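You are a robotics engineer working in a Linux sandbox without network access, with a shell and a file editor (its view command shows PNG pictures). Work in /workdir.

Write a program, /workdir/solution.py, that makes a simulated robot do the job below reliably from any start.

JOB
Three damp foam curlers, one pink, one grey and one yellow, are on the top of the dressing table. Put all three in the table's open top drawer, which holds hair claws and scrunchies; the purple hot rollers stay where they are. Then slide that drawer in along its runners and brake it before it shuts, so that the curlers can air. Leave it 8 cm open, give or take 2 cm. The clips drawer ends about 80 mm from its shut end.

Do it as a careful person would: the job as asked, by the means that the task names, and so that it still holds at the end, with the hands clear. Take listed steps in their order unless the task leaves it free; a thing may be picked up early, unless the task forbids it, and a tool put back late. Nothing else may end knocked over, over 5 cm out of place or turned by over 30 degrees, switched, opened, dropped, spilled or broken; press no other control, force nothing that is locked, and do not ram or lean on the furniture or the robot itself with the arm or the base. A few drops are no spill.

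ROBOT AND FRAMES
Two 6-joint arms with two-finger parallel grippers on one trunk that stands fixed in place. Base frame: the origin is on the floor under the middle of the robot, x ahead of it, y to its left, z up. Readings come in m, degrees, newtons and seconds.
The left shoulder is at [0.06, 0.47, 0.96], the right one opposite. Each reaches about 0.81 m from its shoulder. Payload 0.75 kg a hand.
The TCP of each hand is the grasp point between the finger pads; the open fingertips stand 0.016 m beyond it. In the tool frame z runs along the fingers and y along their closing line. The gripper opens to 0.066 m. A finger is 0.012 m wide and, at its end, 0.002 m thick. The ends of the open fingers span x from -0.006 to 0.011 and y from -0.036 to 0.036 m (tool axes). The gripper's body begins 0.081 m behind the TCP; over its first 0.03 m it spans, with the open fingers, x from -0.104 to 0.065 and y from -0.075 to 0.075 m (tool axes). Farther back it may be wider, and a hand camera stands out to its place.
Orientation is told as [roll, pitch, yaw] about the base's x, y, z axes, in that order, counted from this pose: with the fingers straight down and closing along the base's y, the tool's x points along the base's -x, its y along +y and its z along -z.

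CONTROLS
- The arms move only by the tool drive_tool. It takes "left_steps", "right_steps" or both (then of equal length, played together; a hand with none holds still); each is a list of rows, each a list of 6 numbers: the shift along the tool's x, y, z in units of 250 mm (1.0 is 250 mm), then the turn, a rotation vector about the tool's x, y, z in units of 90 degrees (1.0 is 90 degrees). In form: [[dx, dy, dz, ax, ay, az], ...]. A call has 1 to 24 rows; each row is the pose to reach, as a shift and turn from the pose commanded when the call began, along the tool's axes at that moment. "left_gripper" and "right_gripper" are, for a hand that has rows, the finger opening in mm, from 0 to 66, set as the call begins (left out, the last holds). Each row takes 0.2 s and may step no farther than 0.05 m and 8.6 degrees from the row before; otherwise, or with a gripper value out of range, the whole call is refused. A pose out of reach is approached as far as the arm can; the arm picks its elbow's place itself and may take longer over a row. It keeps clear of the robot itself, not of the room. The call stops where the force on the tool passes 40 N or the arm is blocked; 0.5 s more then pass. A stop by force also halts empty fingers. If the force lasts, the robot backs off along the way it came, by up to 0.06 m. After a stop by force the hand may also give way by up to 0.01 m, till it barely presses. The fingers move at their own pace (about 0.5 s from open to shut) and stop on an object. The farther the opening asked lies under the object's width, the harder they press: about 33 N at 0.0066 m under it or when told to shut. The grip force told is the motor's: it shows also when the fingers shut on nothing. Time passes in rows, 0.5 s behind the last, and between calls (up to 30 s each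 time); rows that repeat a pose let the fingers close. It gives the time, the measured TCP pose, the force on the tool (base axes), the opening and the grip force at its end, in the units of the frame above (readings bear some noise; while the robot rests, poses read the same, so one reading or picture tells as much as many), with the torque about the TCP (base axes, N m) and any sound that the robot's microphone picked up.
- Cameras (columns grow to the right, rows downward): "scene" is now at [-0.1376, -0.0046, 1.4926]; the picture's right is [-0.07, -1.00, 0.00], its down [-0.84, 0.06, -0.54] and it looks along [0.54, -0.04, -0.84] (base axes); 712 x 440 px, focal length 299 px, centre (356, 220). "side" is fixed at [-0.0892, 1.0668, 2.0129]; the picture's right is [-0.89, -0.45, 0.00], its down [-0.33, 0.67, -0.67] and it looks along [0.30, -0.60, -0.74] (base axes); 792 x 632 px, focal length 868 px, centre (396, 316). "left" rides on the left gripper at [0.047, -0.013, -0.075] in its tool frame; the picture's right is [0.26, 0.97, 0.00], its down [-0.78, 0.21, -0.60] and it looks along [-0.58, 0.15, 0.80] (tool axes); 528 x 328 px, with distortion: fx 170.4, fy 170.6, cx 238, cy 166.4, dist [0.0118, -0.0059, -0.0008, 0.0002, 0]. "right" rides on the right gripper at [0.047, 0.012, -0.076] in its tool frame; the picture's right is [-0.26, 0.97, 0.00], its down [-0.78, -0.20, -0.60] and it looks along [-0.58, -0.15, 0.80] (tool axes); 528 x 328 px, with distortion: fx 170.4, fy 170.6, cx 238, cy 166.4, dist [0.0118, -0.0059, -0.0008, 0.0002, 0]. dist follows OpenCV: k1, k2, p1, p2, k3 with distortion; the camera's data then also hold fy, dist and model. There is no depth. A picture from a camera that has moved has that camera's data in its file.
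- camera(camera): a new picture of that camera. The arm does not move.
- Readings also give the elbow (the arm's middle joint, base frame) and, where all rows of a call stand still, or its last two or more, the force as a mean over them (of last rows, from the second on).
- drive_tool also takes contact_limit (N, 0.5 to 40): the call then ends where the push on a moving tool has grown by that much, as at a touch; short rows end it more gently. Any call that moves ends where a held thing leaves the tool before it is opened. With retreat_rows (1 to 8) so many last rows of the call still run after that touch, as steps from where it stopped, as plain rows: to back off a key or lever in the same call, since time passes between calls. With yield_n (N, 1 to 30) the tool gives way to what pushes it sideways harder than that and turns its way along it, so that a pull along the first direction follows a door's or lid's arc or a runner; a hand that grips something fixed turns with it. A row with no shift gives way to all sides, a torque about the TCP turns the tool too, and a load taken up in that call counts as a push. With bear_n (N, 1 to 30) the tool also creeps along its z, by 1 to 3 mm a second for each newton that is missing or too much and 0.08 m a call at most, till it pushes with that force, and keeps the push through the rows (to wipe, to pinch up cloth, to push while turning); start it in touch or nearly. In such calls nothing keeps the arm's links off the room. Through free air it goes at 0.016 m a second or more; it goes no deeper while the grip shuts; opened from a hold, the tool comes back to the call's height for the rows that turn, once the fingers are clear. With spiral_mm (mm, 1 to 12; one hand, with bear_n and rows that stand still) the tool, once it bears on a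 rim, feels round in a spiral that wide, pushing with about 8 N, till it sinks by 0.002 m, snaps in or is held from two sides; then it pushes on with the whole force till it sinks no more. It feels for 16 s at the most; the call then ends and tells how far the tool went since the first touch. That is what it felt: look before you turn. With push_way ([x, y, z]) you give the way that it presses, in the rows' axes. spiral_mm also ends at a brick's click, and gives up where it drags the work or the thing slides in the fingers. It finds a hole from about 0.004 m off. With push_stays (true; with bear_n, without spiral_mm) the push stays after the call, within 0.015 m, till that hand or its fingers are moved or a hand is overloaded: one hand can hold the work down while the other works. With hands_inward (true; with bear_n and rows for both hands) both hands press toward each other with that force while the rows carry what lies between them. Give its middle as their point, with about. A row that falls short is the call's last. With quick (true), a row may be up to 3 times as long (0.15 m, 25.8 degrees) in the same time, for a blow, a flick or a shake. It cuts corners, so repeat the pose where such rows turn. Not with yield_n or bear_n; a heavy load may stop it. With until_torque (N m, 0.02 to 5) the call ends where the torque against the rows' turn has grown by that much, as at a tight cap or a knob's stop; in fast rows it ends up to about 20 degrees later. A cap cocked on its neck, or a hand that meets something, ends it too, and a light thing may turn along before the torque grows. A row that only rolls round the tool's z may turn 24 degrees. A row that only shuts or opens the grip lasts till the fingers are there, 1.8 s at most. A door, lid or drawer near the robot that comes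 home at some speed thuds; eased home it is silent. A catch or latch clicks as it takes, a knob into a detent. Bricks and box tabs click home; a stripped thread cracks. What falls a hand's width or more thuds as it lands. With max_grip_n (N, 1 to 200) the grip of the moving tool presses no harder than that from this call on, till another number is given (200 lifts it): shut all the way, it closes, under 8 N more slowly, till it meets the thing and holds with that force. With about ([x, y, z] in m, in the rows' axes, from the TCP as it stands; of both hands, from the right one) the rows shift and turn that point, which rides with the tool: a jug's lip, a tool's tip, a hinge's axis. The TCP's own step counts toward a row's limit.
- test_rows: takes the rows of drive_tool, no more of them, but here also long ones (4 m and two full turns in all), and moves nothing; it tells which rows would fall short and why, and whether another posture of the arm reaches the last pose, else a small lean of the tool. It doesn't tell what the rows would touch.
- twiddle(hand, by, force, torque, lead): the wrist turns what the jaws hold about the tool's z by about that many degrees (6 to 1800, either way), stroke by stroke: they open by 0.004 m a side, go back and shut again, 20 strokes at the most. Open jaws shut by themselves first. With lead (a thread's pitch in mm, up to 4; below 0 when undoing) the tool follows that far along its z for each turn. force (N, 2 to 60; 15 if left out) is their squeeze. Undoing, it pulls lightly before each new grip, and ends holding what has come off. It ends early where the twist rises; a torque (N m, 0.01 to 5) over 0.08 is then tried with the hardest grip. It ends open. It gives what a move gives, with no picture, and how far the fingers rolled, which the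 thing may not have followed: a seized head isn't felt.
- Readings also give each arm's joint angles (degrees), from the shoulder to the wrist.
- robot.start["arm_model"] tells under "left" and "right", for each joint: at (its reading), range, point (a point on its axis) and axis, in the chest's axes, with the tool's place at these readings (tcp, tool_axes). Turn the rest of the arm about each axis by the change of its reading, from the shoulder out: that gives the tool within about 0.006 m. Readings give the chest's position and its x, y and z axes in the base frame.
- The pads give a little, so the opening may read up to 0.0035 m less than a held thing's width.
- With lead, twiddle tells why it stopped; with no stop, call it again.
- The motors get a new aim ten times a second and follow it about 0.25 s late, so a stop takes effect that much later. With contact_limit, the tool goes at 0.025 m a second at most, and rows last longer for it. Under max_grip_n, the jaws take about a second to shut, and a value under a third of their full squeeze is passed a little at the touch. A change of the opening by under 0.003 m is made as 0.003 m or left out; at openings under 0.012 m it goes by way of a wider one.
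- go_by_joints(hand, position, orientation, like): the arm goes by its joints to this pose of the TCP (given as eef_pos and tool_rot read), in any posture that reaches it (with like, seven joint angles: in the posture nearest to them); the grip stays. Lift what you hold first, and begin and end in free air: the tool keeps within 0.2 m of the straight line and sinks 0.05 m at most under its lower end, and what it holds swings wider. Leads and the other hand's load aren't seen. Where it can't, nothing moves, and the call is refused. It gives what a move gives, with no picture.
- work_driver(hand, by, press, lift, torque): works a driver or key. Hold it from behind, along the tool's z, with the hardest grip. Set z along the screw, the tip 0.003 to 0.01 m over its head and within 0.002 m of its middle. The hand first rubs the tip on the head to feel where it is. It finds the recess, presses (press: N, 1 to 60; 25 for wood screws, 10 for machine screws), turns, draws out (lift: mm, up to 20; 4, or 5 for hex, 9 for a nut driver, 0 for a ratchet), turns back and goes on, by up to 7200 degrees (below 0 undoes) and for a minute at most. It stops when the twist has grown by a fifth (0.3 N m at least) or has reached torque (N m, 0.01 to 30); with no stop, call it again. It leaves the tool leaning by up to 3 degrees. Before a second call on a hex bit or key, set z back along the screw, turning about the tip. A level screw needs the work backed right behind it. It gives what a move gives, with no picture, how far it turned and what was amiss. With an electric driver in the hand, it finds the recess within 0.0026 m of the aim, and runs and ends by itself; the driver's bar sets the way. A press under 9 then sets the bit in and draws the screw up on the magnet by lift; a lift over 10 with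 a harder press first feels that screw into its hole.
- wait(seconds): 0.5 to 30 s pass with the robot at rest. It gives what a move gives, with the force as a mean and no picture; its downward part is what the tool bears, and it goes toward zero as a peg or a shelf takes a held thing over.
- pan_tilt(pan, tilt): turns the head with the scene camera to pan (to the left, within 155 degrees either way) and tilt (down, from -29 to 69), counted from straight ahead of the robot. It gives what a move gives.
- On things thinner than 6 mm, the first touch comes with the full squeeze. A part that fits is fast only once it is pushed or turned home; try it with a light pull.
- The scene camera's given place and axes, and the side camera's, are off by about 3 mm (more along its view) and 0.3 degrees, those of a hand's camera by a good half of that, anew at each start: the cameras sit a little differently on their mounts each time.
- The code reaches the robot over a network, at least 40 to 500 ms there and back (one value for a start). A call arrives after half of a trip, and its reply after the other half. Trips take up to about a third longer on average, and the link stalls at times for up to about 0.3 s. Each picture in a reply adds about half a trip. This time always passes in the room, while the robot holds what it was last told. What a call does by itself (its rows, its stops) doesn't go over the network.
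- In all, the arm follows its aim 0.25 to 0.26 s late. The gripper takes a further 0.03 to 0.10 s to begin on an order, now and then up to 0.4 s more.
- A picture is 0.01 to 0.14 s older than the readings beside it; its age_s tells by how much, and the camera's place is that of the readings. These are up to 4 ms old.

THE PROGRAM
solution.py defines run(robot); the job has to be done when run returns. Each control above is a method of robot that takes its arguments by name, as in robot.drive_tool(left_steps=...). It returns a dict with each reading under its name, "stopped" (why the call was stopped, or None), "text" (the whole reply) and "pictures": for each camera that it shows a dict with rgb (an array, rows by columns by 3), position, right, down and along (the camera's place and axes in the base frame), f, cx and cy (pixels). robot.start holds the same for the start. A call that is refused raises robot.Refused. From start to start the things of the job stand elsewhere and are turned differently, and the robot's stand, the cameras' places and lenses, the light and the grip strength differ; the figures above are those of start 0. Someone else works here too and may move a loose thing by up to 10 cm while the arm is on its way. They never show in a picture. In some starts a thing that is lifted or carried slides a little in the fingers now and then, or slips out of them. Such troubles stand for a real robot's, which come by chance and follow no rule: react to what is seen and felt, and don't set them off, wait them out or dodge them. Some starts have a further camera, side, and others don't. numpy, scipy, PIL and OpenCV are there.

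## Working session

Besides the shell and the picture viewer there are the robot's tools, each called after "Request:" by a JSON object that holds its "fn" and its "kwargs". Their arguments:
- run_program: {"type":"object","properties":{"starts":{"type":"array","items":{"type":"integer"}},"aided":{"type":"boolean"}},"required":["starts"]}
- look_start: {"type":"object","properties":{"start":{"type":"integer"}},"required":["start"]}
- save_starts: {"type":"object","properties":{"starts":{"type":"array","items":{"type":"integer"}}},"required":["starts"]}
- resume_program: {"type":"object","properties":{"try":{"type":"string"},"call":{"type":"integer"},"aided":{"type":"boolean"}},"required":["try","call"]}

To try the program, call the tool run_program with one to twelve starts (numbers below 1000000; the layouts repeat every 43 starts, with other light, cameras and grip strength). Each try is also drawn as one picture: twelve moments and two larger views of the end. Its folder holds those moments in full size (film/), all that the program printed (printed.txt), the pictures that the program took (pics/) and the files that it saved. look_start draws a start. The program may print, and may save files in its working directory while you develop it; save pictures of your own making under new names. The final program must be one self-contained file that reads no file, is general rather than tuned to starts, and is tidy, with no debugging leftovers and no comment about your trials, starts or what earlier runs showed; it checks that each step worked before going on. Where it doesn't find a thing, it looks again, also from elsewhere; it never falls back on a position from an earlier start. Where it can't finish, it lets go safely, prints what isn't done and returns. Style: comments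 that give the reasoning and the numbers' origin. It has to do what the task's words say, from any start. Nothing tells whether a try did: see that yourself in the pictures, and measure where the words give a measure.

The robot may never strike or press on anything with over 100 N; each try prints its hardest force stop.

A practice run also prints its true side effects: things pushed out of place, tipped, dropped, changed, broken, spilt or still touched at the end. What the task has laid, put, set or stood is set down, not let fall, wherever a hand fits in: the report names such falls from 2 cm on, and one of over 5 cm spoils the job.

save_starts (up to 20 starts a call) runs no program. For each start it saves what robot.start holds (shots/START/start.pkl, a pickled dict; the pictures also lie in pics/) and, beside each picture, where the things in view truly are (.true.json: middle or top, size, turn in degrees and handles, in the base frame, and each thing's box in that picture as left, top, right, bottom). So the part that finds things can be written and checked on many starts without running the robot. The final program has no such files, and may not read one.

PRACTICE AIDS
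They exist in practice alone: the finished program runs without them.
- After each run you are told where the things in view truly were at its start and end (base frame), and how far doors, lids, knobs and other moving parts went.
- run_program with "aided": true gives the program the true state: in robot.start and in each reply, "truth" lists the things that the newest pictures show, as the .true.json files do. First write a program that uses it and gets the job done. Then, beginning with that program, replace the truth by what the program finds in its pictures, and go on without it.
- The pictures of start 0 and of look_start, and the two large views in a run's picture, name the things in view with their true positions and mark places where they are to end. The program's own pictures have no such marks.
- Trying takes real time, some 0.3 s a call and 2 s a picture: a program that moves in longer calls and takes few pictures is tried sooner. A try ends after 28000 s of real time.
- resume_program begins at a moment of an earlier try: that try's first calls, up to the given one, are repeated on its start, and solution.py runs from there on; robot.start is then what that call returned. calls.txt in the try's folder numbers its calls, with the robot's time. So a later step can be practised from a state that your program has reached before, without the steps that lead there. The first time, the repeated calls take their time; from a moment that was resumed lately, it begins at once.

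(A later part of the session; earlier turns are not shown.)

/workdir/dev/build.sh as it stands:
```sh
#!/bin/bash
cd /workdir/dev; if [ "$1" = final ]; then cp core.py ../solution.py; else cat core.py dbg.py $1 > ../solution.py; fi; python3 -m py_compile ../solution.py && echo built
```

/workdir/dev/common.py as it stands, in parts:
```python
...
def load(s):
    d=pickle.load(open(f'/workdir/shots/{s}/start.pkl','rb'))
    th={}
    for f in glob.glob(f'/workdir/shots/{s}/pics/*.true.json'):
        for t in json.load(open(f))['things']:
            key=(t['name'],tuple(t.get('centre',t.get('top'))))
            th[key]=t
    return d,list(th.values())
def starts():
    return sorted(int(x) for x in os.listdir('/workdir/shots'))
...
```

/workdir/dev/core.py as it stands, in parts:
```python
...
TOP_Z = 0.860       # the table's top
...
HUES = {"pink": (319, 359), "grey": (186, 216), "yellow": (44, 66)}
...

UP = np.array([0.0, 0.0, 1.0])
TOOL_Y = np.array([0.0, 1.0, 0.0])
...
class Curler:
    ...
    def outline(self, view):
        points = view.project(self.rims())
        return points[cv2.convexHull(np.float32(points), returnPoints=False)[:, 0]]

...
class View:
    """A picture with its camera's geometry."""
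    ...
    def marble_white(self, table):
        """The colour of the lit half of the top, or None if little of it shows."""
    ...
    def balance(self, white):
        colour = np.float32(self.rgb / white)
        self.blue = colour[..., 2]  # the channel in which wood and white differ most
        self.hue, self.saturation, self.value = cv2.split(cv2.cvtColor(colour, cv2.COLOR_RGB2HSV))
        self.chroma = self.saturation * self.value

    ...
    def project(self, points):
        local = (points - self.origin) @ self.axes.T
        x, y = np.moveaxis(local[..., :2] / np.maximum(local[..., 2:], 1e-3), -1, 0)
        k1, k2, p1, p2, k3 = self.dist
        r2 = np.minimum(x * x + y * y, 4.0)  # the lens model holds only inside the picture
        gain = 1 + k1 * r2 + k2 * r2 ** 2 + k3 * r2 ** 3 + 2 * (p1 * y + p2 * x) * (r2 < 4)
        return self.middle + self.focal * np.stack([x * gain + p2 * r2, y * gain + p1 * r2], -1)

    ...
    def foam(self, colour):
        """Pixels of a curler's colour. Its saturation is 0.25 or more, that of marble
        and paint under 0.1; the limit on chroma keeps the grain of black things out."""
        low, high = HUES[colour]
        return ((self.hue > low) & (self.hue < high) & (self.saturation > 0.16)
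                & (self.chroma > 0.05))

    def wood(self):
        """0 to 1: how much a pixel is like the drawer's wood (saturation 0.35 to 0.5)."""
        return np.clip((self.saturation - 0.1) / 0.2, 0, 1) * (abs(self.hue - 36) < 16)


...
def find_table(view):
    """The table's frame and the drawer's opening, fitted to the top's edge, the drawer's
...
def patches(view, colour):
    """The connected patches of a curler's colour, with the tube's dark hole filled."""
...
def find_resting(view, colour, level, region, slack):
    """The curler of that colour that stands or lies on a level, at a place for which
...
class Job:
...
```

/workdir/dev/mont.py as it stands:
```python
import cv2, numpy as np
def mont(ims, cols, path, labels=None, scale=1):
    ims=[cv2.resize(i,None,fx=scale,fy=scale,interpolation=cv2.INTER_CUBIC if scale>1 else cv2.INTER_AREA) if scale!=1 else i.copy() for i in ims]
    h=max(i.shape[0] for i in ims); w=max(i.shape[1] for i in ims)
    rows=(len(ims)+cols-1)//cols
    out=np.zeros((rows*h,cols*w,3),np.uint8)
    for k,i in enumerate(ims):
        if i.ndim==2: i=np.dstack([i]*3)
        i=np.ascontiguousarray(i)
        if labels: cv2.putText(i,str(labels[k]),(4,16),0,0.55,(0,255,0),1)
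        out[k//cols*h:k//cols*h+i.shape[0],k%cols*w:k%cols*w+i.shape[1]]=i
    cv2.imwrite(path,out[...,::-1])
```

```bash
cd /workdir/dev; sed -n 580,805p core.py
```

```text
    point = grip_point(pointing_from(curler, axes), axes)
    return point if curler.upright else point - 0.006 * axes[:, 2]


def hand_spheres(position, axes, opening):
    finger = FINGER + [0, opening / 2, 0, 0]
    spheres = np.vstack([finger, finger * [1, -1, 1, 1], BODY])
    return position + spheres[:, :3] @ axes.T, spheres[:, 3]


def grasp_choices(arm, curler):
    """Tool axes that take the curler by its sides, each with a cost in m of clearance.

    The hand comes from the robot's side and is always raised a little. That keeps its
    bracket from hanging over what stands behind the curlers, and adds to the reach."""
    radial = heading_of(curler.centre - arm.shoulder)
    if curler.upright:
        for swing, pitch in product(range(-45, 46, 15), range(25, 66, 5)):
            yield aim(radial + swing, pitch), 1e-4 * (abs(swing) + abs(pitch - 30))
        return
    for end, skew, pitch, lean in product((1, -1), (0, -15, 15, -30, 30), (20, 32, 45),
                                          (0, -12, 12, -22, 22)):
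        heading = heading_of(end * curler.axis) + skew  # the closing pads turn it by the skew
        if np.cos(np.radians(heading - radial)) > -0.2:
            cost = 3e-4 * abs(skew) + 3e-4 * abs(lean) + 1e-4 * abs(pitch - 32)
            yield turn(curler.axis, lean) @ aim(heading, pitch), cost


def hover_point(arm, point, axes):
    """Back along the fingers and up to the carrying height: within reach if `point` is."""
    hover = np.append((point - 0.08 * axes[:, 2])[:2], CARRY_Z)
    homeward = unit((arm.shoulder - hover) * [1, 1, 0])
    choices = (hover + back * homeward for back in np.arange(0, 0.1, 0.01))
    return next((place for place in choices if arm.spare_reach(place, axes) > 0.01), hover)


def plan_grasp(arm, curler, others, clutter):
    """The grasp within reach that keeps the hand clearest of other things, or None."""
    best = None
    for axes, cost in grasp_choices(arm, curler):
        point = pick_point(curler, axes)
        way_in = [point - back * axes[:, 2] for back in (0, 0.025, 0.05)]
        spare = min(arm.spare_reach(place, axes) for place in way_in)
        if spare < 0:
            continue
        for opening in (WIDE, 0.052):
            centres, radii = map(np.concatenate, zip(*(hand_spheres(place, axes, opening)
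                                                       for place in way_in)))
            gaps = [clutter.room(centres)] + [other.distance(centres) for other in others]
            room = (np.min(gaps, 0) - radii).min()
            into_top = min((centres[:, 2] - radii).min() - TOP_Z, 0)
            # 0.02 m covers the errors of camera and arm; more room or reach adds nothing.
            score = (min(room, 0.02) + into_top + 0.4 * min(spare, 0.02) - cost
                     - 0.2 * (WIDE - opening))
            if best is None or score > best.score:
                best = Grasp(arm, curler, axes, opening, score)
    return best


def plan_berth(arm, holds, table, clutter, stowed):
    """Where and how the arm can set a curler on the drawer's floor, or None. `holds` lists
    the hand's possible tilts, each with the curler as it would lie in the hand.

    The gripper is 0.18 m across its cameras but under 0.14 m along its closing line
    while it holds a curler, so only that line fits across the drawer's mouth."""
    heading = table.heading - 90 * arm.outward
    # The gripper's widest part is 0.135 m above the foot of a held curler.
    u = -table.gap / 2 + 0.135 * np.sin(np.radians(LEAN))
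    best = None
    for tilt, held in holds:
        slope = np.degrees(np.arccos(min(abs(aim(0, tilt)[2] @ held.axis), 1)))
        stands = slope < 20
        axes = turn(table.leftward, -LEAN) @ aim(heading, tilt)
        foot = axes @ (held.centre + stands * held.axis * LENGTH / 2)
        foot[2] = (held.rims() @ axes[2]).min()
        for v in np.arange(-0.15, 0.151, 0.005):
            position = table.to_base([u, v, FLOOR_Z]) - foot
            if min(arm.spare_reach(np.append(position[:2], z), axes)
                   for z in (position[2] - 0.01, TOP_Z + 0.07)) < 0.005:
                continue
            centres, radii = hand_spheres(position, axes, WIDE)
            low = centres[:, 2] - radii < WALL_Z + 0.02
            if (abs(table.from_base(centres[low])[:, 1]) + radii[low]).max() > WALL_HALF - 0.03:
                continue
            length = [0] if stands else [-0.02, 0, 0.02]
            # Flat things near the front show only by their tops, 0.02 m up.
            spots = grid([u], v + np.array(length), [FLOOR_Z]).reshape(-1, 3)
            spots = table.to_base(spots)
            gaps = [clutter.room(spots)] + [other.distance(spots + RADIUS * UP) for other in stowed]
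            room = np.min(gaps) - RADIUS
            # Fill the row from the far end, so that the hand never leans over a curler.
            score = (min(room, 0.016) - 4e-4 * min(slope, 90 - slope) - 1e-4 * abs(tilt)
                     - 0.03 * arm.outward * v)
            if best is None or score > best.score:
                best = Berth(position, axes, tilt, room - 1e-3 * min(slope, 90 - slope), score)
    return best


def upright_hold(tilt):
    """How a hand that is raised by `tilt` holds an upright curler, in the tool frame."""
    frame = turn(TOOL_Y, tilt)
    return Curler(None, PAD + frame[:, 2] * (LENGTH / 2 - GRIP_INSET), frame)


# ------------------------------------------------------------------- the job

class Job:
    HEAD_SLACK = (0.001, 0.3)  # the head camera is too far off to tell height by size
    HAND_SLACK = (0.007, 4.0)  # the arms' stated errors: some millimetres, 2 to 6 degrees

    def __init__(self, robot):
        self.robot = robot
        self.readings = dict(robot.start)
        self.arms = [Arm(robot, self.readings, side) for side in ("left", "right")]
        self.whites = {}
        self.table = self.top = self.floor = None
        self.waiting = {}  # the curlers that are seen on the top, by colour
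        self.stowed = {}   # those in the drawer

    # ---- looking

    def look(self, camera):
        """A new view. Each camera's colour cast is taken from the marble once."""
        picture = self.robot.camera(camera=camera)["pictures"][camera]
        view = View(picture, self.whites.get(camera))
        if self.table and camera not in self.whites:
            white = view.marble_white(self.table)
            if white is not None:
                self.whites[camera] = white
                view.balance(white)
        return view

    def face(self, point):
        """Turn the head camera, which sits about at (-0.13, 0, 1.5), to a point."""
        sight = point - [-0.13, 0.0, 1.5]
        tilt = np.degrees(np.arcsin(-unit(sight)[2]))
        self.robot.pan_tilt(pan=float(heading_of(sight)), tilt=float(min(tilt, 68)))

    def face_work(self):
        self.face(self.table.to_base([0.0, 0.15, TOP_Z]))

    def locate_table(self):
        for arm in self.arms:
            arm.park()
        for y in (0.1, 0.45, -0.3, 0.25, -0.1):
            self.face(np.array([0.5, y, TOP_Z]))
            self.table = find_table(self.look("scene"))
            if self.table:
                self.face_work()
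                return
        raise Mishap("the open drawer was not found")

    def on_top(self, point):
        u, v, _ = self.table.from_base(point)
        return -0.015 < u < 0.45 and -0.4 < v < 0.9

    def in_drawer(self, point):
        u, v, _ = self.table.from_base(point)
        return -self.table.gap < u < 0.2 and abs(v) < WALL_HALF

    def missing(self):
        return [c for c in HUES if c not in self.waiting and c not in self.stowed]

    def survey(self):
        """With the arms out of the way, see what is on the top and in the drawer."""
        for arm in self.arms:
            arm.park()
        view = self.look("scene")
        self.table = find_table(view) or self.table
        self.waiting = {}
        for colour in HUES:
            if colour in self.stowed:
                self.confirm(view, colour)
            elif curler := find_resting(view, colour, TOP_Z, self.on_top, self.HEAD_SLACK):
                self.waiting[colour] = curler
        self.top = top_clutter(view, self.table, self.waiting.values())
        self.floor = drawer_clutter(view, self.table)
        if not self.waiting and self.missing():
            self.search(view)

    def confirm(self, view, colour):
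        """Keep a curler on the list of stowed ones only while it shows near its place."""
        place = self.stowed.pop(colour).centre
        curler = find_resting(view, colour, FLOOR_Z,
                              lambda point: np.linalg.norm(point - place) < 0.07, self.HEAD_SLACK)
        if curler:
            self.stowed[colour] = curler

    def search(self, view):
        """Look for missing curlers on the top and in the drawer from several places."""
        def check(view, slack):
            for colour in self.missing():
                if curler := find_resting(view, colour, TOP_Z, self.on_top, slack):
                    self.waiting[colour] = curler
                elif curler := find_resting(view, colour, FLOOR_Z, self.in_drawer, slack):
                    self.stowed[colour] = curler
            return bool(self.waiting) or not self.missing()

        if check(view, self.HEAD_SLACK):
            return
        for u, v in ((-0.08, 0.0), (0.1, 0.45), (0.1, 0.25), (0.05, -0.1)):
            place = self.table.to_base([u, v, CARRY_Z + 0.05])
            arm = min(self.arms, key=lambda arm: np.linalg.norm(place - arm.shoulder))
            axes = aim(heading_of(place - arm.shoulder), 15)
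            arm.move(hover_point(arm, place, axes), axes)
            found = check(self.look(arm.side), (0.015, 4.0))
            arm.park()
            if found:
                return

    # ---- taking a curler from the top

    def choose_grasp(self):
        """The clearest grasp; among equals the nearest, which frees the way to the others."""
        grasps = []
        for arm, curler in product(self.arms, self.waiting.values()):
            others = [other for other in self.waiting.values() if other is not curler]
            if grasp := plan_grasp(arm, curler, others, self.top):
                grasps.append(grasp)
        if not grasps:
            raise Mishap("no curler on the top is within reach")
        return max(grasps, key=lambda grasp: grasp.score
                   - 0.02 * np.linalg.norm(grasp.curler.centre - grasp.arm.shoulder))

    def approach(self):
        """Hover before a curler. Plan anew if the hand's camera shows that any was moved."""
```

```bash
cd /workdir/dev; cat > t6.py <<'E'
from common import *
from core import *
from mont import mont
import sys
class R: pass
ims=[];lab=[]
for s in map(int,sys.argv[1:]):
    d,th=load(s); r=R(); r.start=d; j=Job(r); v=View(d['pictures']['scene']); j.table=t=find_table(v); w=v.marble_white(t); v.balance(w)
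    for col in ('pink','grey'):
        c=find_resting(v,col,TOP_Z,j.on_top,j.HEAD_SLACK)
        if not c: continue
        x,y=np.int32(v.project(c.centre)); K=7; h=20
        im=np.uint8(np.clip(d['pictures']['scene']['rgb']/w*220,0,255))[y-h:y+h,x-h:x+h]
        im=cv2.resize(im,None,fx=K,fy=K,interpolation=0)
        m=cv2.resize(np.uint8(sum(patches(v,col)))[y-h:y+h,x-h:x+h],None,fx=K,fy=K,interpolation=0)
        cv2.drawContours(im,cv2.findContours(m,1,2)[0],-1,(0,0,255),1)
        cv2.polylines(im,[np.int32((c.outline(v)-[x-h,y-h]+.5)*K)],1,(0,160,0),1)
        ims.append(im); lab.append('%d %.2f %s'%(s,c.match,'' if c.upright else 'LY'))
mont(ims,4,'v/a.png',lab)
E
python3 t6.py 5 6 7 15 20 37
```

```text
(no output)
```

View /workdir/dev/v/a.png

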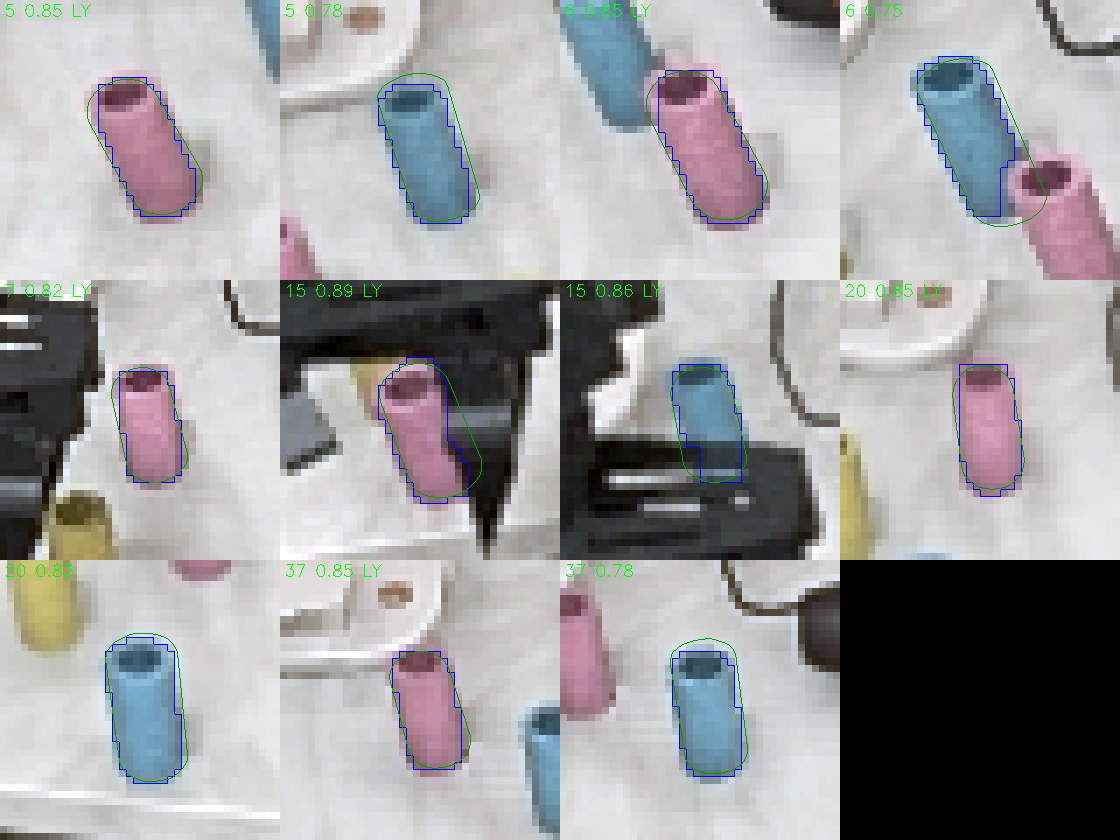

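```bash
cd /workdir/dev; python3 - <<'E'
s=open('core.py').read()
s=s.replace('''        """Pixels of a curler's colour. Its saturation is 0.25 or more, that of marble
        and paint under 0.1; the limit on chroma keeps the grain of black things out."""
        low, high = HUES[colour]
        return ((self.hue > low) & (self.hue < high) & (self.saturation > 0.16)
                & (self.chroma > 0.05))
''','''        """Pixels of a curler's colour. Its saturation is 0.25 or more, that of marble
        and paint under 0.1; the limit on chroma keeps the grain of black things out.
        The lit rim is paler, and counts where it borders on the full colour."""
        low, high = HUES[colour]
        tinted = (self.hue > low) & (self.hue < high) & (self.chroma > 0.05)
        full = tinted & (self.saturation > 0.16)
        pale = (abs(self.hue - (low + high) / 2) < (high - low) / 2 + PALE) & (self.chroma > 0.05) & (self.saturation > SAT) & (self.value > VAL)
        return binary_dilation(full, iterations=2, mask=full | pale)
''')
s=s.replace("UP = np.array([0.0, 0.0, 1.0])","PALE,SAT,VAL=10,0.1,0.8\nUP = np.array([0.0, 0.0, 1.0])")
open('core.py','w').write(s)
E
cat > t7.py <<'E'
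from common import *
import core
from core import *
class R: pass
np.set_printoptions(precision=2,suppress=True,linewidth=220)
V=[]
for s in starts():
    d,th=load(s); r=R(); r.start=d; j=Job(r); v=View(d['pictures']['scene']); j.table=t=find_table(v); w=v.marble_white(t); v.balance(w); V.append((s,j,v,th))
s,j,v,th=V[20]
c=find_resting(v,'pink',TOP_Z,j.on_top,j.HEAD_SLACK); x,y=np.int32(v.project(c.centre))
for a in (v.hue.round(),v.saturation,v.value): print(a[y-13:y-3,x-1], a[y,x-8:x+9])
for par in [(0,.16,.8),(10,.1,.8),(20,.1,.8),(20,.08,.8),(20,.08,.6),(20,.06,.6)]:
    core.PALE,core.SAT,core.VAL=par; M={c:[] for c in HUES}; ly=[]
    for s,j,v,th in V:
        for col in HUES:
            c=find_resting(v,col,TOP_Z,j.on_top,j.HEAD_SLACK)
            if c:
                if c.upright: M[col].append(c.match)
                else: ly.append((s,col[0]))
    print(par,{k:(len(m),np.percentile(m,[10,50])) for k,m in M.items()},ly)
E
python3 t7.py
```

```text
[ 33.  41.  37.  17. 345. 337. 338. 338. 337. 334.] [ 35.  27. 353. 341. 341. 338. 335. 333. 332. 332. 332. 334. 337. 339. 339. 347.  27.]
[0.03 0.04 0.05 0.05 0.08 0.15 0.24 0.32 0.34 0.3 ] [0.01 0.01 0.02 0.05 0.12 0.2  0.25 0.27 0.27 0.27 0.27 0.26 0.23 0.15 0.07 0.02 0.01]
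[0.79 0.74 0.72 0.72 0.75 0.73 0.63 0.55 0.57 0.7 ] [0.92 0.94 0.95 0.94 0.88 0.84 0.89 0.93 0.95 0.96 0.93 0.89 0.86 0.88 0.94 0.96 0.96]
(0, 0.16, 0.8) {'pink': (34, array([0.73, 0.78])), 'grey': (36, array([0.77, 0.83])), 'yellow': (37, array([0.85, 0.9 ]))} [(5, 'p'), (6, 'p'), (7, 'p'), (15, 'p'), (15, 'g'), (16, 'y'), (20, 'p'), (22, 'g'), (37, 'p')]
(10, 0.1, 0.8) {'pink': (38, array([0.82, 0.87])), 'grey': (36, array([0.83, 0.92])), 'yellow': (37, array([0.93, 0.95]))} [(10, 'p'), (15, 'p'), (15, 'g'), (16, 'y'), (22, 'g')]
(20, 0.1, 0.8) {'pink': (39, array([0.82, 0.87])), 'grey': (36, array([0.83, 0.92])), 'yellow': (37, array([0.93, 0.95]))} [(10, 'p'), (15, 'g'), (16, 'y'), (22, 'g')]
(20, 0.08, 0.8) {'pink': (39, array([0.85, 0.9 ])), 'grey': (36, array([0.85, 0.92])), 'yellow': (37, array([0.92, 0.94]))} [(10, 'p'), (15, 'g'), (16, 'y'), (22, 'g')]
(20, 0.08, 0.6) {'pink': (40, array([0.9 , 0.95])), 'grey': (38, array([0.91, 0.94])), 'yellow': (37, array([0.91, 0.94]))} [(16, 'y')]
(20, 0.06, 0.6) {'pink': (40, array([0.92, 0.95])), 'grey': (38, array([0.87, 0.9 ])), 'yellow': (37, array([0.86, 0.9 ]))} [(16, 'y')]
```

```bash
cd /workdir/dev; python3 - <<'E'
s=open('core.py').read()
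a=s.index("        tinted = (self.hue > low)"); b=s.index("    def wood(self)")
s=s[:a]+'''        off = np.maximum(low - self.hue, self.hue - high)
        full = (off < 0) & (self.saturation > 0.16) & (self.chroma > 0.05)
        pale = (off < 10) & (abs(self.saturation - 0.14) < 0.06) & (self.value > 0.6)
        return binary_dilation(full, iterations=2, mask=full | pale)

'''+s[b:]
s=s.replace("PALE,SAT,VAL=10,0.1,0.8\n","")
s=s.replace("and paint under 0.1; the limit","and paint under 0.08; the limit")
s=s.replace("return -0.015 < u < 0.45 and -0.4 < v < 0.9","return -0.015 < u < 0.45 and -0.3 < v < 0.9")
open('core.py','w').write(s)
E
sed -i 's/^for par in .*/for par in [(0,0,0)]:/; /^for a in (v.hue/d' t7.py; python3 t7.py; ./build.sh
```

```text
(0, 0, 0) {'pink': (40, array([0.9 , 0.95])), 'grey': (38, array([0.91, 0.94])), 'yellow': (37, array([0.91, 0.94]))} [(16, 'y')]
built
```

Request:
{"fn": "run_program", "kwargs": {"starts": [0], "aided": true}}

```text
start 0: the program ran to its end; ended at 350 s after 181 calls; force stops 0; side effects: curler was dropped, not set down; picture: runs/005_start0/film.png
truly, at the start (base frame, m): foam curler middle [0.529, 0.144, 0.891], turned 130.0 degrees; clips drawer top [0.577, -0.116, 0.665], turned -84.0 degrees; foam curler middle [0.624, 0.297, 0.891], turned 101.0 degrees; foam curler middle [0.648, 0.192, 0.891], turned -91.0 degrees; clips drawer middle [0.509, -0.123, 0.699], slid to 0.21 (shut 0.0, open 0.385); hot roller middle [0.522, 0.703, 0.891], turned -84.0 degrees; powder compact lid middle [0.499, 0.831, 0.875], turned to -0.0 degrees (shut 0.0, open 125.0); hot roller middle [0.53, 0.633, 0.891], turned -84.0 degrees; powder compact middle [0.499, 0.831, 0.866], turned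 -70.0 degrees; hot roller middle [0.537, 0.564, 0.891], turned -84.0 degrees; makeup brush middle [0.557, -0.009, 0.866], turned -84.0 degrees; steamer key middle [0.632, 0.884, 0.922], slid to -0.0 (shut 0.0, open 0.002); nail polish cap middle [0.606, -0.183, 0.902], turned -84.0 degrees; hot roller switch middle [0.648, 0.606, 0.897], turned to -8.0 degrees (shut -8.0, open 8.0); nail polish bottle middle [0.606, -0.183, 0.879], turned -84.0 degrees; rechargeable battery middle [0.521, 0.431, 0.867], turned -84.0 degrees
truly, at the end (base frame, m): foam curler middle [0.596, -0.165, 0.696], turned -158.0 degrees; foam curler middle [0.597, -0.127, 0.696], turned -125.0 degrees; foam curler middle [0.583, -0.098, 0.68], turned -59.0 degrees; clips drawer middle [0.637, -0.109, 0.699], slid to 0.0815 (shut 0.0, open 0.385); hot roller middle [0.537, 0.564, 0.891], turned -84.0 degrees; rechargeable battery middle [0.521, 0.431, 0.867], turned -84.0 degrees; hot roller middle [0.53, 0.633, 0.891], turned -84.0 degrees; hot roller middle [0.522, 0.703, 0.891], turned -84.0 degrees; lipstick cap middle [0.61, 0.441, 0.911], turned -84.0 degrees; lipstick middle [0.61, 0.441, 0.875], turned -84.0 degrees; hairbrush middle [0.624, -0.583, 0.88], turned -81.0 degrees; hot roller switch middle [0.648, 0.606, 0.897], turned to -8.0 degrees (shut -8.0, open 8.0)
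truly, parts that move: clips drawer slides from 0 (shut) to 385 (open) mm: 210 at the start, 81.5 to 210 on the way, 81.5 at the end; powder compact lid turns from 0 (shut) to 125 (open) degrees: -0 at the start, -0 to -0 on the way, -0 at the end; steamer key slides from 0 (shut) to 2 (open) mm: -0 at the start, -0 to -0 on the way, -0 at the end; hot roller switch turns from -8 (shut) to 8 (open) degrees: -8 at the start, -8 to -8 on the way, -8 at the end; hair dryer switch slides from 0 (shut) to 16 (open) mm: -0 at the start, -0 to -0 on the way, -0 at the end; mirror light key slides from 0 (shut) to 2 (open) mm: -0 at the start, -0 to -0 on the way, -0 at the end; battery cover turns from 0 (shut) to 100 (open) degrees: -0 at the start, -0 to -0 on the way, -0 at the end; hair claw jaw turns from 0 (shut) to 42 (open) degrees: -0 at the start, -0 to -0 on the way, -0 at the end
Looking again: the pink curler is not before the left hand.
Looking again: the grey curler is not in the right hand.
Done: the curlers are in the drawer, 80 mm open.
```

```bash
cd /workdir/runs/005_start0; wc trace.txt; cut -c1-210 trace.txt | head -190
```

```text
  280  4909 23967 trace.txt
2.3 l park<locate_table at [ 302  498 1124] err [-2.2 -1.1  5.8] 1deg F [ 1  0 -6] op 0.066 q [ -6 -19  98   0 102  -6] 
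6.0 r park<locate_table at [ 297 -501 1129] err [ 2.1 -1.   0.5] 1deg F [ -9   3 -11] op 0.066 q [ -8 -21  98   0 103  -8] 
  [pic 0 scene] 
     find_table (array([ 522.3, -115.6]), 5.9, 0.2106) 
  [pic 1 scene] 
     find_table (array([ 523.1, -116.7]), 5.9, 0.2108) 
     find_resting pink [ 41.2 261.5 890.8] tilt 0 m 0.95 vs true [ 8.2  3.6 -0.2] tilt 0 
     find_resting grey [168.1 298.3 890.9] tilt 0 m 0.97 vs true [11.7  5.2 -0.1] tilt 0 
     find_resting yellow [153.5 404.9 891. ] tilt 0 m 0.96 vs true [10.2  4.8 -0. ] tilt 0 
     plan_grasp left pink pitch 30 swing 0 open 0.066 score 28.0 
     plan_grasp left grey pitch 30 swing 0 open 0.066 score 28.0 
     plan_grasp left yellow pitch 30 swing 0 open 0.066 score 28.0 
     plan_grasp None 
     plan_grasp None 
     plan_grasp None 
15.0 l approach<pick at [   7  290 1025] err [ 2.3  0.8 -8.1] 1deg F [-11   8  -3] op 0.066 q [34 14 82 -1 53  0] 
  [pic 2 left] 
     find_resting pink [ 37.3 252.1 886.6] tilt 1 m 0.97 tool [ 28.3 -13.  144.2] [29.1 -2.1] vs true [ 5.3 -6.1 -4.4] tilt 0 
     find_resting grey [162.  292.4 890.1] tilt 2 m 0.96 tool [-33.5  97.6 177.8] [27.8 -1.7] vs true [ 6.2 -1.2 -0.9] tilt 0 
     find_resting yellow [141.7 399.2 891.4] tilt 1 m 0.98 tool [ 39.1 166.8 135.9] [28.7 -0.9] vs true [-1.  -2.1  0.4] tilt 0 
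17.8 l settle<close_in at [ 24 262 952] err [-8.8 -0.6 -1.8] 1deg F [2 0 6] op 0.066 q [35 23 83 -1 42  1] 
18.9 l settle<close_in at [ 19 265 942] err [ 1.4 -1.6  4.7] 0deg F [ 4 -3  4] op 0.066 q [35 23 85  0 41  1] 
  [pic 3 left] 
     find_near pink [ 95.6 200.5 890.9] tilt 2 m 0.97 tool [-61.6  -0.2  94.1] [28.   0.7] vs true [ 4.5 -4.4 -0.1] tilt 0 
20.6 l fingers (0.066,) 0.066 0.066 0.0 
22.0 l pick<fetch_one at [  6 281 998] err [13.5  2.3 16.6] 2deg F [ 1  0 -8] op 0.066 q [35 17 82  0 51  1] 
25.8 l park<survey at [-160  635 1130] err [ 2.2 -0.8 -0.3] 2deg F [ 1  0 -7] op 0.066 q [ -8 -21  98   2 103  -8] 
  [pic 4 scene] 
     find_table (array([ 523.1, -116.7]), 5.9, 0.2108) 
     find_resting pink [102.6 207.7 890.9] tilt 0 m 0.95 vs true [10.8  3.5 -0.1] tilt 0 
     find_resting grey [167.9 298.4 891. ] tilt 0 m 0.97 vs true [11.4  5.4 -0. ] tilt 0 
     find_resting yellow [153.3 404.8 891. ] tilt 0 m 0.96 vs true [ 9.9  4.7 -0. ] tilt 0 
     plan_grasp left pink pitch 30 swing 0 open 0.066 score 28.0 
     plan_grasp left grey pitch 30 swing 0 open 0.066 score 28.0 
     plan_grasp left yellow pitch 30 swing 0 open 0.066 score 28.0 
     plan_grasp None 
     plan_grasp None 
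     plan_grasp None 
30.5 l approach<pick at [ 113  424 1031] err [ -0.6   3.1 -12.6] 1deg F [-15   5  -3] op 0.066 q [16 19 74  0 56  0] 
  [pic 5 left] 
     find_resting pink [100.6 195.8 889.4] tilt 1 m 0.99 tool [   6.  -218.5  157.2] [29.  -1.5] vs true [10.  -8.6 -1.6] tilt 0 
     find_resting grey [162.5 291.3 892.6] tilt 1 m 0.96 tool [ -13.4 -106.7  166.5] [30.9 -0.9] vs true [ 6.8 -2.2  1.6] tilt 0 
     find_resting yellow [146.5 397.9 891.4] tilt 1 m 0.97 tool [ 35.4 -14.1 140.9] [29.5 -0.8] vs true [ 3.9 -2.8  0.4] tilt 0 
33.4 l settle<close_in at [131 405 957] err [-8.4  1.2 -2. ] 1deg F [1 0 6] op 0.066 q [17 25 78  0 44  1] 
34.5 l settle<close_in at [125 405 949] err [-0.3 -0.7  2.4] 0deg F [2 0 4] op 0.066 q [17 25 80  0 44  1] 
  [pic 6 left] 
     find_near yellow [146.3 397.6 889.5] tilt 2 m 0.96 tool [11.2  0.5 63.2] [31.3 -0.9] vs true [ 3.7 -3.2 -1.5] tilt 0 
36.7 l settle<close_in at [142 397 902] err [ 6.8 -1.6  0.2] 1deg F [-16   5   0] op 0.066 q [17 32 77  0 40  1] 
37.8 l settle<close_in at [148 396 905] err [ 0.2 -0.6  0.6] 0deg F [-17   4   0] op 0.066 q [17 33 76  0 40  1] 
  [pic 7 left] 
     find_near yellow [144.7 397.8 890.3] tilt 2 m 0.97 tool [11.1 -0.1 11.6] [31.6 -0.6] vs true [ 2.1 -3.1 -0.7] tilt 0 
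43.2 l fingers (0,) 0.0205 0.066 7.6 
45.0 l pick<fetch_one at [144 400 947] err [12.8  0.5 24. ] 2deg F [ 1  0 -8] op 0.019 q [17 30 71  0 50  1] 
46.5 l pick<fetch_one at [ 112  411 1026] err [-5.   0.  -5.1] 1deg F [18 -5  1] op 0.019 q [17 19 74  0 54  1] 
     plan_berth left [-70.3  41.7 716.1] tilt 40 room -6.8 
     plan_berth right [-70.2  17.  714.8] tilt 10 room 19.2 
49.2 l bring_over_drawer<hand_over at [  25  177 1038] err [ -7.9  -2.4 -17.2] 2deg F [-16  14  -7] op 0.019 q [41 30 57 -1 56  0] 
51.7 l bring_over_drawer<hand_over at [-87  82 999] err [ 2.7  2.2 -1.5] 1deg F [-16  16  -3] op 0.019 q [ 45  36  58  36  55 -57] 
55.5 l hand_over<fetch_one at [-91  76 979] err [ 1.3 19.4  7.8] 2deg F [ 16 -12  -5] op 0.019 q [ 41  36  81  96  47 -24] 
59.2 l hand_over<fetch_one at [-89  79 999] err [-0.7 -0.3  0.9] 0deg F [ 12 -11  -6] op 0.019 q [41 34 82 97 47 65] 
62.5 r take_from<hand_over at [-117  -48 1050] err [-1.8  0.4  1.7] 1deg F [-1 -1  3] op 0.066 q [ 18   1 115  84  55 -24] 
  [pic 8 right] 
     find_near yellow [ -92.7   71.2 1004.1] tilt 73 m 0.96 tool [  9.6  -2.2 131. ] [7.9 3.4] vs true [-5.4  1.6 -8.9] tilt 107 
64.2 r take_from<hand_over at [-117  -27 1036] err [-2.3  2.2 -0.4] 0deg F [ 3 -1  6] op 0.066 q [ 22   4 118  94  52 -33] 
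  [pic 9 right] 
     find_near yellow [ -93.4   74.2 1004.5] tilt 73 m 0.96 tool [  8.6  -1.3 108.5] [10.9 -1. ] vs true [-6.5  4.5 -8.5] tilt 107 
66.2 r settle<close_in at [-112   11 1016] err [ 4.  -7.2 -0.6] 1deg F [-11  -8   1] op 0.066 q [ 28   9 116  99  47 -35] 
  [pic 10 right] 
     find_near yellow [ -91.4   79.  1005.7] tilt 74 m 0.96 tool [ 0.5  9.9 70.9] [10.4  0.6] vs true [-5.   9.5 -7.3] tilt 107 
68.4 r settle<close_in at [ -93   63 1009] err [ 2.3 -1.1 -0.2] 1deg F [-11 -10   1] op 0.066 q [ 34  16 107 102  42 -35] 
69.5 r settle<close_in at [ -91   64 1010] err [0.3 0.7 1.4] 0deg F [-13  -7   1] op 0.066 q [ 34  16 107 103  42 -35] 
  [pic 11 right] 
     find_near yellow [ -91.9   76.2 1006.9] tilt 71 m 0.96 tool [ 4.2 -0.4 11.3] [10.6 -2.1] vs true [-5.2  6.6 -6.1] tilt 107 
71.1 r settle<close_in at [ -90   61 1009] err [-1.1 -2.3  1.7] 0deg F [-10  -5  -1] op 0.066 q [ 33  16 107 101  43 -34] 
  [pic 12 right] 
     find_near yellow [ -92.8   75.7 1006.8] tilt 71 m 0.97 tool [ 6.6  1.6 13.4] [11.3 -2.1] vs true [-6.   6.  -6.2] tilt 107 
79.0 r fingers (0,) 0.0192 0.0315 8.9 
81.2 l fingers (0.066,) 0.066 0.026 0.0 
83.0 l take_from<hand_over at [-82 143 981] err [ 4.2 -1.1  0.4] 0deg F [ 14 -11  -5] op 0.066 q [35 29 94 99 54 56] 
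86.9 l hand_over<fetch_one at [ -72  250 1050] err [ 0.  -0.3 -1.8] 1deg F [11 -7 -4] op 0.066 q [ 22  14 104  89  65 -25] 
90.8 l hand_over<fetch_one at [ -72  251 1049] err [ 2.  -0.1 -1.2] 0deg F [10 -3 -2] op 0.066 q [ 29  12  87  43  62 -75] 
     plan_berth right [-69.7  19.5 712.8] tilt 10 room 17.9 
95.8 r bring_over_drawer<stow at [ -84    5 1014] err [ 1.  -1.8  5.6] 1deg F [12 10  6] op 0.0195 q [ 42  20  71   0  71 -54] 
  [pic 13 right] 
     find_near yellow [ -81.1    1.2 1000. ] tilt 12 m 0.96 tool [ 7.   0.  14.2] [9.1 0.3] vs true [1.2 7.2 1. ] tilt 170 
     plan_berth right [-69.8  18.9 713.7] tilt 10 room 18.2 
98.0 r stow<fetch_one at [-68  19 947] err [ -3.1  -4.7 -16.3] 1deg F [4 2 5] op 0.0195 q [ 42  25  77   0  59 -54] 
99.6 r settle<stow at [-69  19 831] err [-0.7 -0.3  1.3] 0deg F [3 4 5] op 0.0195 q [ 42  34  85   0  43 -54] 
104.0 r stow<fetch_one at [-70  18 740] err [1.2 1.  2.9] 0deg F [ 0 -1  5] op 0.0195 q [ 42  44  86   0  32 -54] 
105.9 r lower<stow at [-73  15 719] err [  1.3   1.4 -12.8] 1deg F [ 6  7 -6] op 0.0195 q [ 42  47  86   0  31 -54] stopped in row 5 (right hand): the force on the tool changed by as much as was asked; the comm
107.1 r fingers (0.048,) 0.066 0.0485 0.0 
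109.7 r stow<fetch_one at [-75  14 786] err [-0.   0.5  2.3] 0deg F [13 12 -8] op 0.0485 q [ 42  38  88   0  37 -54] 
111.5 r stow<fetch_one at [-73  16 922] err [3.7 5.4 5.8] 1deg F [-1  0 -9] op 0.0485 q [ 42  27  79   0  58 -54] 
115.5 l park<survey at [-160  636 1126] err [ 1.7 -0.3  3.2] 1deg F [-1  0 -8] op 0.066 q [ -8 -20  98   1 103  -8] 
119.6 r park<survey at [-269 -361 1126] err [ 7.7 -4.3  3.5] 3deg F [ 0  2 -9] op 0.0485 q [-10 -22  99   2 102  -9] 
  [pic 14 scene] 
     find_table (array([ 523. , -116.8]), 5.9, 0.2107) 
     find_resting pink [102.4 207.7 890.9] tilt 0 m 0.96 vs true [10.7  3.3 -0.1] tilt 0 
     find_resting grey [168.1 298.6 891. ] tilt 0 m 0.96 vs true [11.7  5.5 -0. ] tilt 0 
     find_resting yellow [-45.5   2.  695.9] tilt 0 m 0.68 vs true [20.6  1.6 -0.1] tilt 180 
     plan_grasp left pink pitch 30 swing -0 open 0.066 score 28.0 
     plan_grasp left grey pitch 30 swing -0 open 0.066 score 28.0 
     plan_grasp None 
     plan_grasp None 
125.2 l approach<pick at [  75  237 1019] err [ 1.   5.3 -0.3] 1deg F [-20  14  -6] op 0.066 q [34 34 51 -1 64  0] 
  [pic 15 left] 
     find_resting pink [ 95.7 199.4 887.4] tilt 1 m 0.98 tool [ 31.4 -18.3 134.2] [29.5 -1.7] vs true [ 4.8 -5.6 -3.6] tilt 0 
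     find_resting grey [162.5 293.9 884. ] tilt 2 m 0.98 tool [ 41.5  97.  134.4] [29.2 -3.2] vs true [ 6.6  0.2 -7. ] tilt 0 
127.9 l settle<close_in at [ 79 213 953] err [-4.4 -0.  -4. ] 1deg F [1 0 5] op 0.066 q [35 39 56 -1 54  1] 
  [pic 16 left] 
     find_near pink [ 93.8 200.3 889.4] tilt 0 m 0.97 tool [15.5 -1.1 65.1] [30.1 -0.8] vs true [ 2.8 -5.  -1.6] tilt 0 
130.3 l settle<close_in at [ 94 199 902] err [ 2.5 -0.7  3.2] 1deg F [-15  11   0] op 0.066 q [35 47 50  0 52  1] 
131.5 l settle<close_in at [ 95 197 902] err [ 1.2 -0.9  4.2] 0deg F [ 9 -7  4] op 0.066 q [35 47 50  0 51  1] 
132.5 l settle<close_in at [ 94 198 901] err [ 1.6 -1.   4.1] 0deg F [ 6 -5  0] op 0.066 q [35 47 50  0 52  1] 
133.6 l settle<close_in at [ 93 198 901] err [ 3.2 -1.4  4. ] 1deg F [-2  2 -3] op 0.066 q [35 47 50  0 52  1] 
134.7 l settle<close_in at [ 93 199 900] err [ 4.2 -0.5  3.9] 1deg F [-8  5 -5] op 0.066 q [35 47 50  0 52  1] 
135.8 l settle<close_in at [ 96 200 900] err [2.7 1.5 5.4] 0deg F [ 24 -17   0] op 0.066 q [35 47 50  0 51  1] 
  [pic 17 left] 
     find_near pink [ 92.5 201.  889.8] tilt 1 m 0.98 tool [ 8.3 -1.9  7.5] [30.7 -0.4] vs true [ 1.5 -4.4 -1.2] tilt 0 
137.4 l settle<close_in at [ 95 201 901] err [2.6 2.  4.7] 1deg F [ 6 -3 -6] op 0.066 q [35 47 51  0 52  1] 
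138.5 l settle<close_in at [ 95 200 907] err [-0.8  1.4 -0.4] 0deg F [10 -6 -6] op 0.066 q [35 46 51  0 52  1] 
  [pic 18 left] 
     find_near pink [ 92.3 200.8 889.8] tilt 1 m 0.98 tool [11.  -1.8 14.1] [30.5 -1. ] vs true [ 1.2 -4.6 -1.2] tilt 0 
143.8 l fingers (0,) 0.021 0.0485 9.1 
145.7 l pick<fetch_one at [ 85 206 971] err [ 6.7 -0.8  4.8] 0deg F [ 1 -1 -8] op 0.02 q [35 42 46  0 61  1] 
147.0 l pick<fetch_one at [  68  222 1029] err [-6.8 -0.5 -6.7] 1deg F [ 22 -15   5] op 0.02 q [35 35 49  0 64  1] 
     plan_berth left [-71.3  45.7 720.6] tilt 40 room -5.6 
     plan_berth right [-70.1 -43.  714.8] tilt 10 room 16.1 
148.3 l bring_over_drawer<hand_over at [  29  179 1018] err [2.8 1.7 0.4] 1deg F [ 20 -17   4] op 0.02 q [40 32 57  0 55  0] 
150.7 l bring_over_drawer<hand_over at [ -91   83 1023] err [-14.5  -1.6 -18.9] 2deg F [-15  16  -4] op 0.02 q [ 45  33  59  35  55 -57] 
154.8 l hand_over<fetch_one at [-89  77 990] err [-0.4  8.8  4.8] 1deg F [10 -7  0] op 0.02 q [ 41  35  81  96  48 -24] 
158.7 l hand_over<fetch_one at [-89  78 986] err [-12.7  -0.1   4. ] 1deg F [ 15 -11  -6] op 0.02 q [41 35 82 97 47 65] 
160.0 r fingers (0.066,) 0.02 0.066 0.0 
163.2 r take_from<hand_over at [-116  -60 1042] err [-4.1  6.9 -4.3] 2deg F [3 0 6] op 0.066 q [ 16   2 117  86  58 -29] 
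  [pic 19 right] 
     find_near pink [-90.9  68.9 987.4] tilt 73 m 0.96 tool [ 12.4  -9.6 141.9] [8.  1.7] vs true [ -3.5   4.4 -11.6] tilt 107 
165.1 r take_from<hand_over at [-118  -26 1020] err [0.9 3.  1.3] 1deg F [4 0 6] op 0.066 q [ 22   5 119  96  52 -36] 
  [pic 20 right] 
     find_near pink [-93.5  69.4 989.7] tilt 72 m 0.96 tool [  5.7  -1.5 103.5] [10.  -1.5] vs true [-6.   4.7 -9.3] tilt 107 
167.1 r settle<close_in at [-110    6 1002] err [ 2.2 -6.7  0. ] 1deg F [-12  -8   0] op 0.066 q [ 27  10 116 100  48 -37] 
  [pic 21 right] 
     find_near pink [-92.9  72.  990.6] tilt 72 m 0.97 tool [ 3.   8.3 67.9] [12.1 -0.3] vs true [-5.8  7.3 -8.4] tilt 107 
169.3 r settle<close_in at [-92  56 995] err [-0.1  0.1  0.2] 0deg F [-11  -9   1] op 0.066 q [ 33  17 108 102  43 -37] 
  [pic 22 right] 
     find_near pink [-92.7  70.7 991.9] tilt 71 m 0.96 tool [ 4.8  0.8 14. ] [12.6 -1.2] vs true [-5.4  6.  -7.1] tilt 107 
174.8 r fingers (0,) 0.0198 0.0278 8.1 
177.1 l fingers (0.066,) 0.0655 0.0217 0.0 
179.0 l take_from<hand_over at [-85 142 967] err [1.6 2.1 3. ] 1deg F [ 13 -11  -6] op 0.0655 q [ 35  30  95 100  53  56] 
182.8 l hand_over<fetch_one at [ -71  252 1052] err [-0.9 -1.9 -4.3] 1deg F [13 -7 -3] op 0.0655 q [ 21  14 104  90  65 -26] 
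186.7 l hand_over<fetch_one at [ -71  250 1048] err [2.4 0.3 0.2] 0deg F [11 -5  0] op 0.0655 q [ 29  12  87  44  63 -75] 
     plan_berth right [-69.3 -40.3 711.2] tilt 10 room 13.2 
191.6 r bring_over_drawer<stow at [ -80  -54 1006] err [ 2.7 -3.  13.8] 1deg F [17 11  4] op 0.0192 q [ 35  15  81   2  68 -61] 
  [pic 23 right] 
     find_near pink [-78.2 -59.9 995. ] tilt 11 m 0.96 tool [ 7.4 -0.2 11.2] [8.9 0.4] vs true [1.3 6.6 1. ] tilt 171 
     plan_berth right [-69.2 -40.2 710.8] tilt 10 room 14.9 
193.7 r stow<fetch_one at [-68 -40 952] err [ -3.2  -5.6 -21.5] 2deg F [2 1 7] op 0.0192 q [ 36  18  87   2  55 -62] 
195.3 r settle<stow at [-71 -40 831] err [0.6 2.3 0.6] 0deg F [4 2 5] op 0.0192 q [ 36  28  95   2  39 -61] 
199.8 r stow<fetch_one at [-71 -40 735] err [0.8 3.2 4.3] 1deg F [-6 -3  5] op 0.0192 q [ 37  41  95   3  27 -62] 
201.5 r lower<stow at [-74 -40 719] err [ -2.1   1.7 -15.5] 1deg F [ 2  2 -5] op 0.0192 q [ 37  43  95   4  26 -63] stopped in row 4 (right hand): the force on the tool changed by as much as was asked; the comm
203.1 r lower<stow at [-71 -39 720] err [ -3.7  -1.5 -15.6] 0deg F [2 2 0] op 0.0192 q [ 36  43  95   5  25 -65] stopped in row 3 (right hand): the force on the tool changed by as much as was asked; the command
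204.6 r lower<stow at [-70 -40 717] err [ -2.4  -1.7 -12.6] 0deg F [ 0  0 -2] op 0.0192 q [ 36  43  95   5  24 -64] stopped in row 3 (right hand): the force on the tool changed by as much as was asked; the comm
206.1 r lower<stow at [-69 -40 717] err [ -2.   -2.5 -12.8] 0deg F [ 0 -1 -1] op 0.0192 q [ 36  43  95   4  24 -64] stopped in row 3 (right hand): the force on the tool changed by as much as was asked; the comm
207.5 r lower<stow at [-70 -41 715] err [ -1.   -1.2 -10.8] 0deg F [ 0  0 -1] op 0.0192 q [ 36  43  95   4  24 -64] stopped in row 3 (right hand): the force on the tool changed by as much as was asked; the comm
208.8 r fingers (0.048,) 0.0655 0.0483 0.1 
211.2 r stow<fetch_one at [-73 -41 777] err [1.7 5.4 7.2] 1deg F [ 9  6 -8] op 0.0483 q [ 36  35  96   3  32 -63] 
213.1 r stow<fetch_one at [-70 -40 924] err [1.4 2.3 5.1] 1deg F [ 0  0 -8] op 0.0483 q [ 36  21  88   2  55 -61] 
217.1 l park<survey at [-159  633 1125] err [ 1.  -2.7  4.8] 1deg F [-5  0 -8] op 0.0655 q [ -7 -21  98   1 102  -7] 
221.2 r park<survey at [-264 -362 1126] err [ 3.3 -4.9  3.7] 2deg F [  1   1 -10] op 0.0483 q [-10 -21  98   2 102 -10] 
  [pic 24 scene] 
     find_table (array([ 523.1, -116.7]), 5.9, 0.2107) 
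     find_resting pink 0.665 None 
     find_resting grey [167.5 298.6 891. ] tilt 0 m 0.97 vs true [11.1  5.4 -0. ] tilt 0 
     find_resting yellow [-45.7   3.3 695.9] tilt 0 m 0.68 vs true [20.3  2.8 -0.1] tilt 180 
     plan_grasp left grey pitch 30 swing -0 open 0.066 score 28.0 
     plan_grasp None 
226.6 l approach<pick at [ 135  324 1021] err [ 1.1  6.7 -2.7] 1deg F [-21  10  -8] op 0.0655 q [24 35 50  0 65  0] 
  [pic 25 left] 
     find_resting grey [160.5 289.8 886.8] tilt 0 m 0.97 tool [ 32.  -19.3 136.6] [29.2 -1.1] vs true [ 5.1 -4.  -4.2] tilt 0 
229.2 l settle<close_in at [144 301 950] err [-4.5  2.1 -1.5] 1deg F [3 0 6] op 0.0655 q [25 39 56  0 53  0] 
230.3 l settle<close_in at [141 300 945] err [-0.3 -0.8  1.6] 0deg F [-2  2  3] op 0.0655 q [25 39 57  0 53  1] 
  [pic 26 left] 
     find_near grey [160.8 290.6 887.7] tilt 1 m 0.98 tool [10.2  1.6 61.4] [31.7  0.1] vs true [ 5.3 -3.2 -3.3] tilt 0 
232.5 l settle<close_in at [158 289 900] err [ 5.2 -2.1  1.9] 1deg F [-22  10   0] op 0.0655 q [25 47 50  0 52  1] 
233.6 l settle<close_in at [161 289 902] err [ 1.8 -0.7  1.4] 0deg F [-21   9   0] op 0.0655 q [25 47 50  0 52  0] 
  [pic 27 left] 
     find_near grey [158.  291.3 890.1] tilt 2 m 0.98 tool [ 9.7 -0.2  8.9] [32.  -0.3] vs true [ 2.4 -2.8 -0.9] tilt 0 
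235.4 l settle<close_in at [161 289 902] err [0.6 0.2 4.9] 0deg F [13 -5  3] op 0.0655 q [25 47 50  0 52  1] 
236.4 l settle<close_in at [158 291 892] err [ 8.9  0.4 11.7] 1deg F [24 -9 -1] op 0.0655 q [25 47 52  0 51  1] 
237.5 l settle<close_in at [158 291 896] err [7.2 0.6 8.1] 1deg F [ 5 -2 -7] op 0.0655 q [25 47 52  0 51  1] 
238.6 l settle<close_in at [159 290 907] err [ 0.5  0.5 -0.6] 0deg F [ 0  0 -7] op 0.0655 q [25 46 51  0 52  1] 
```

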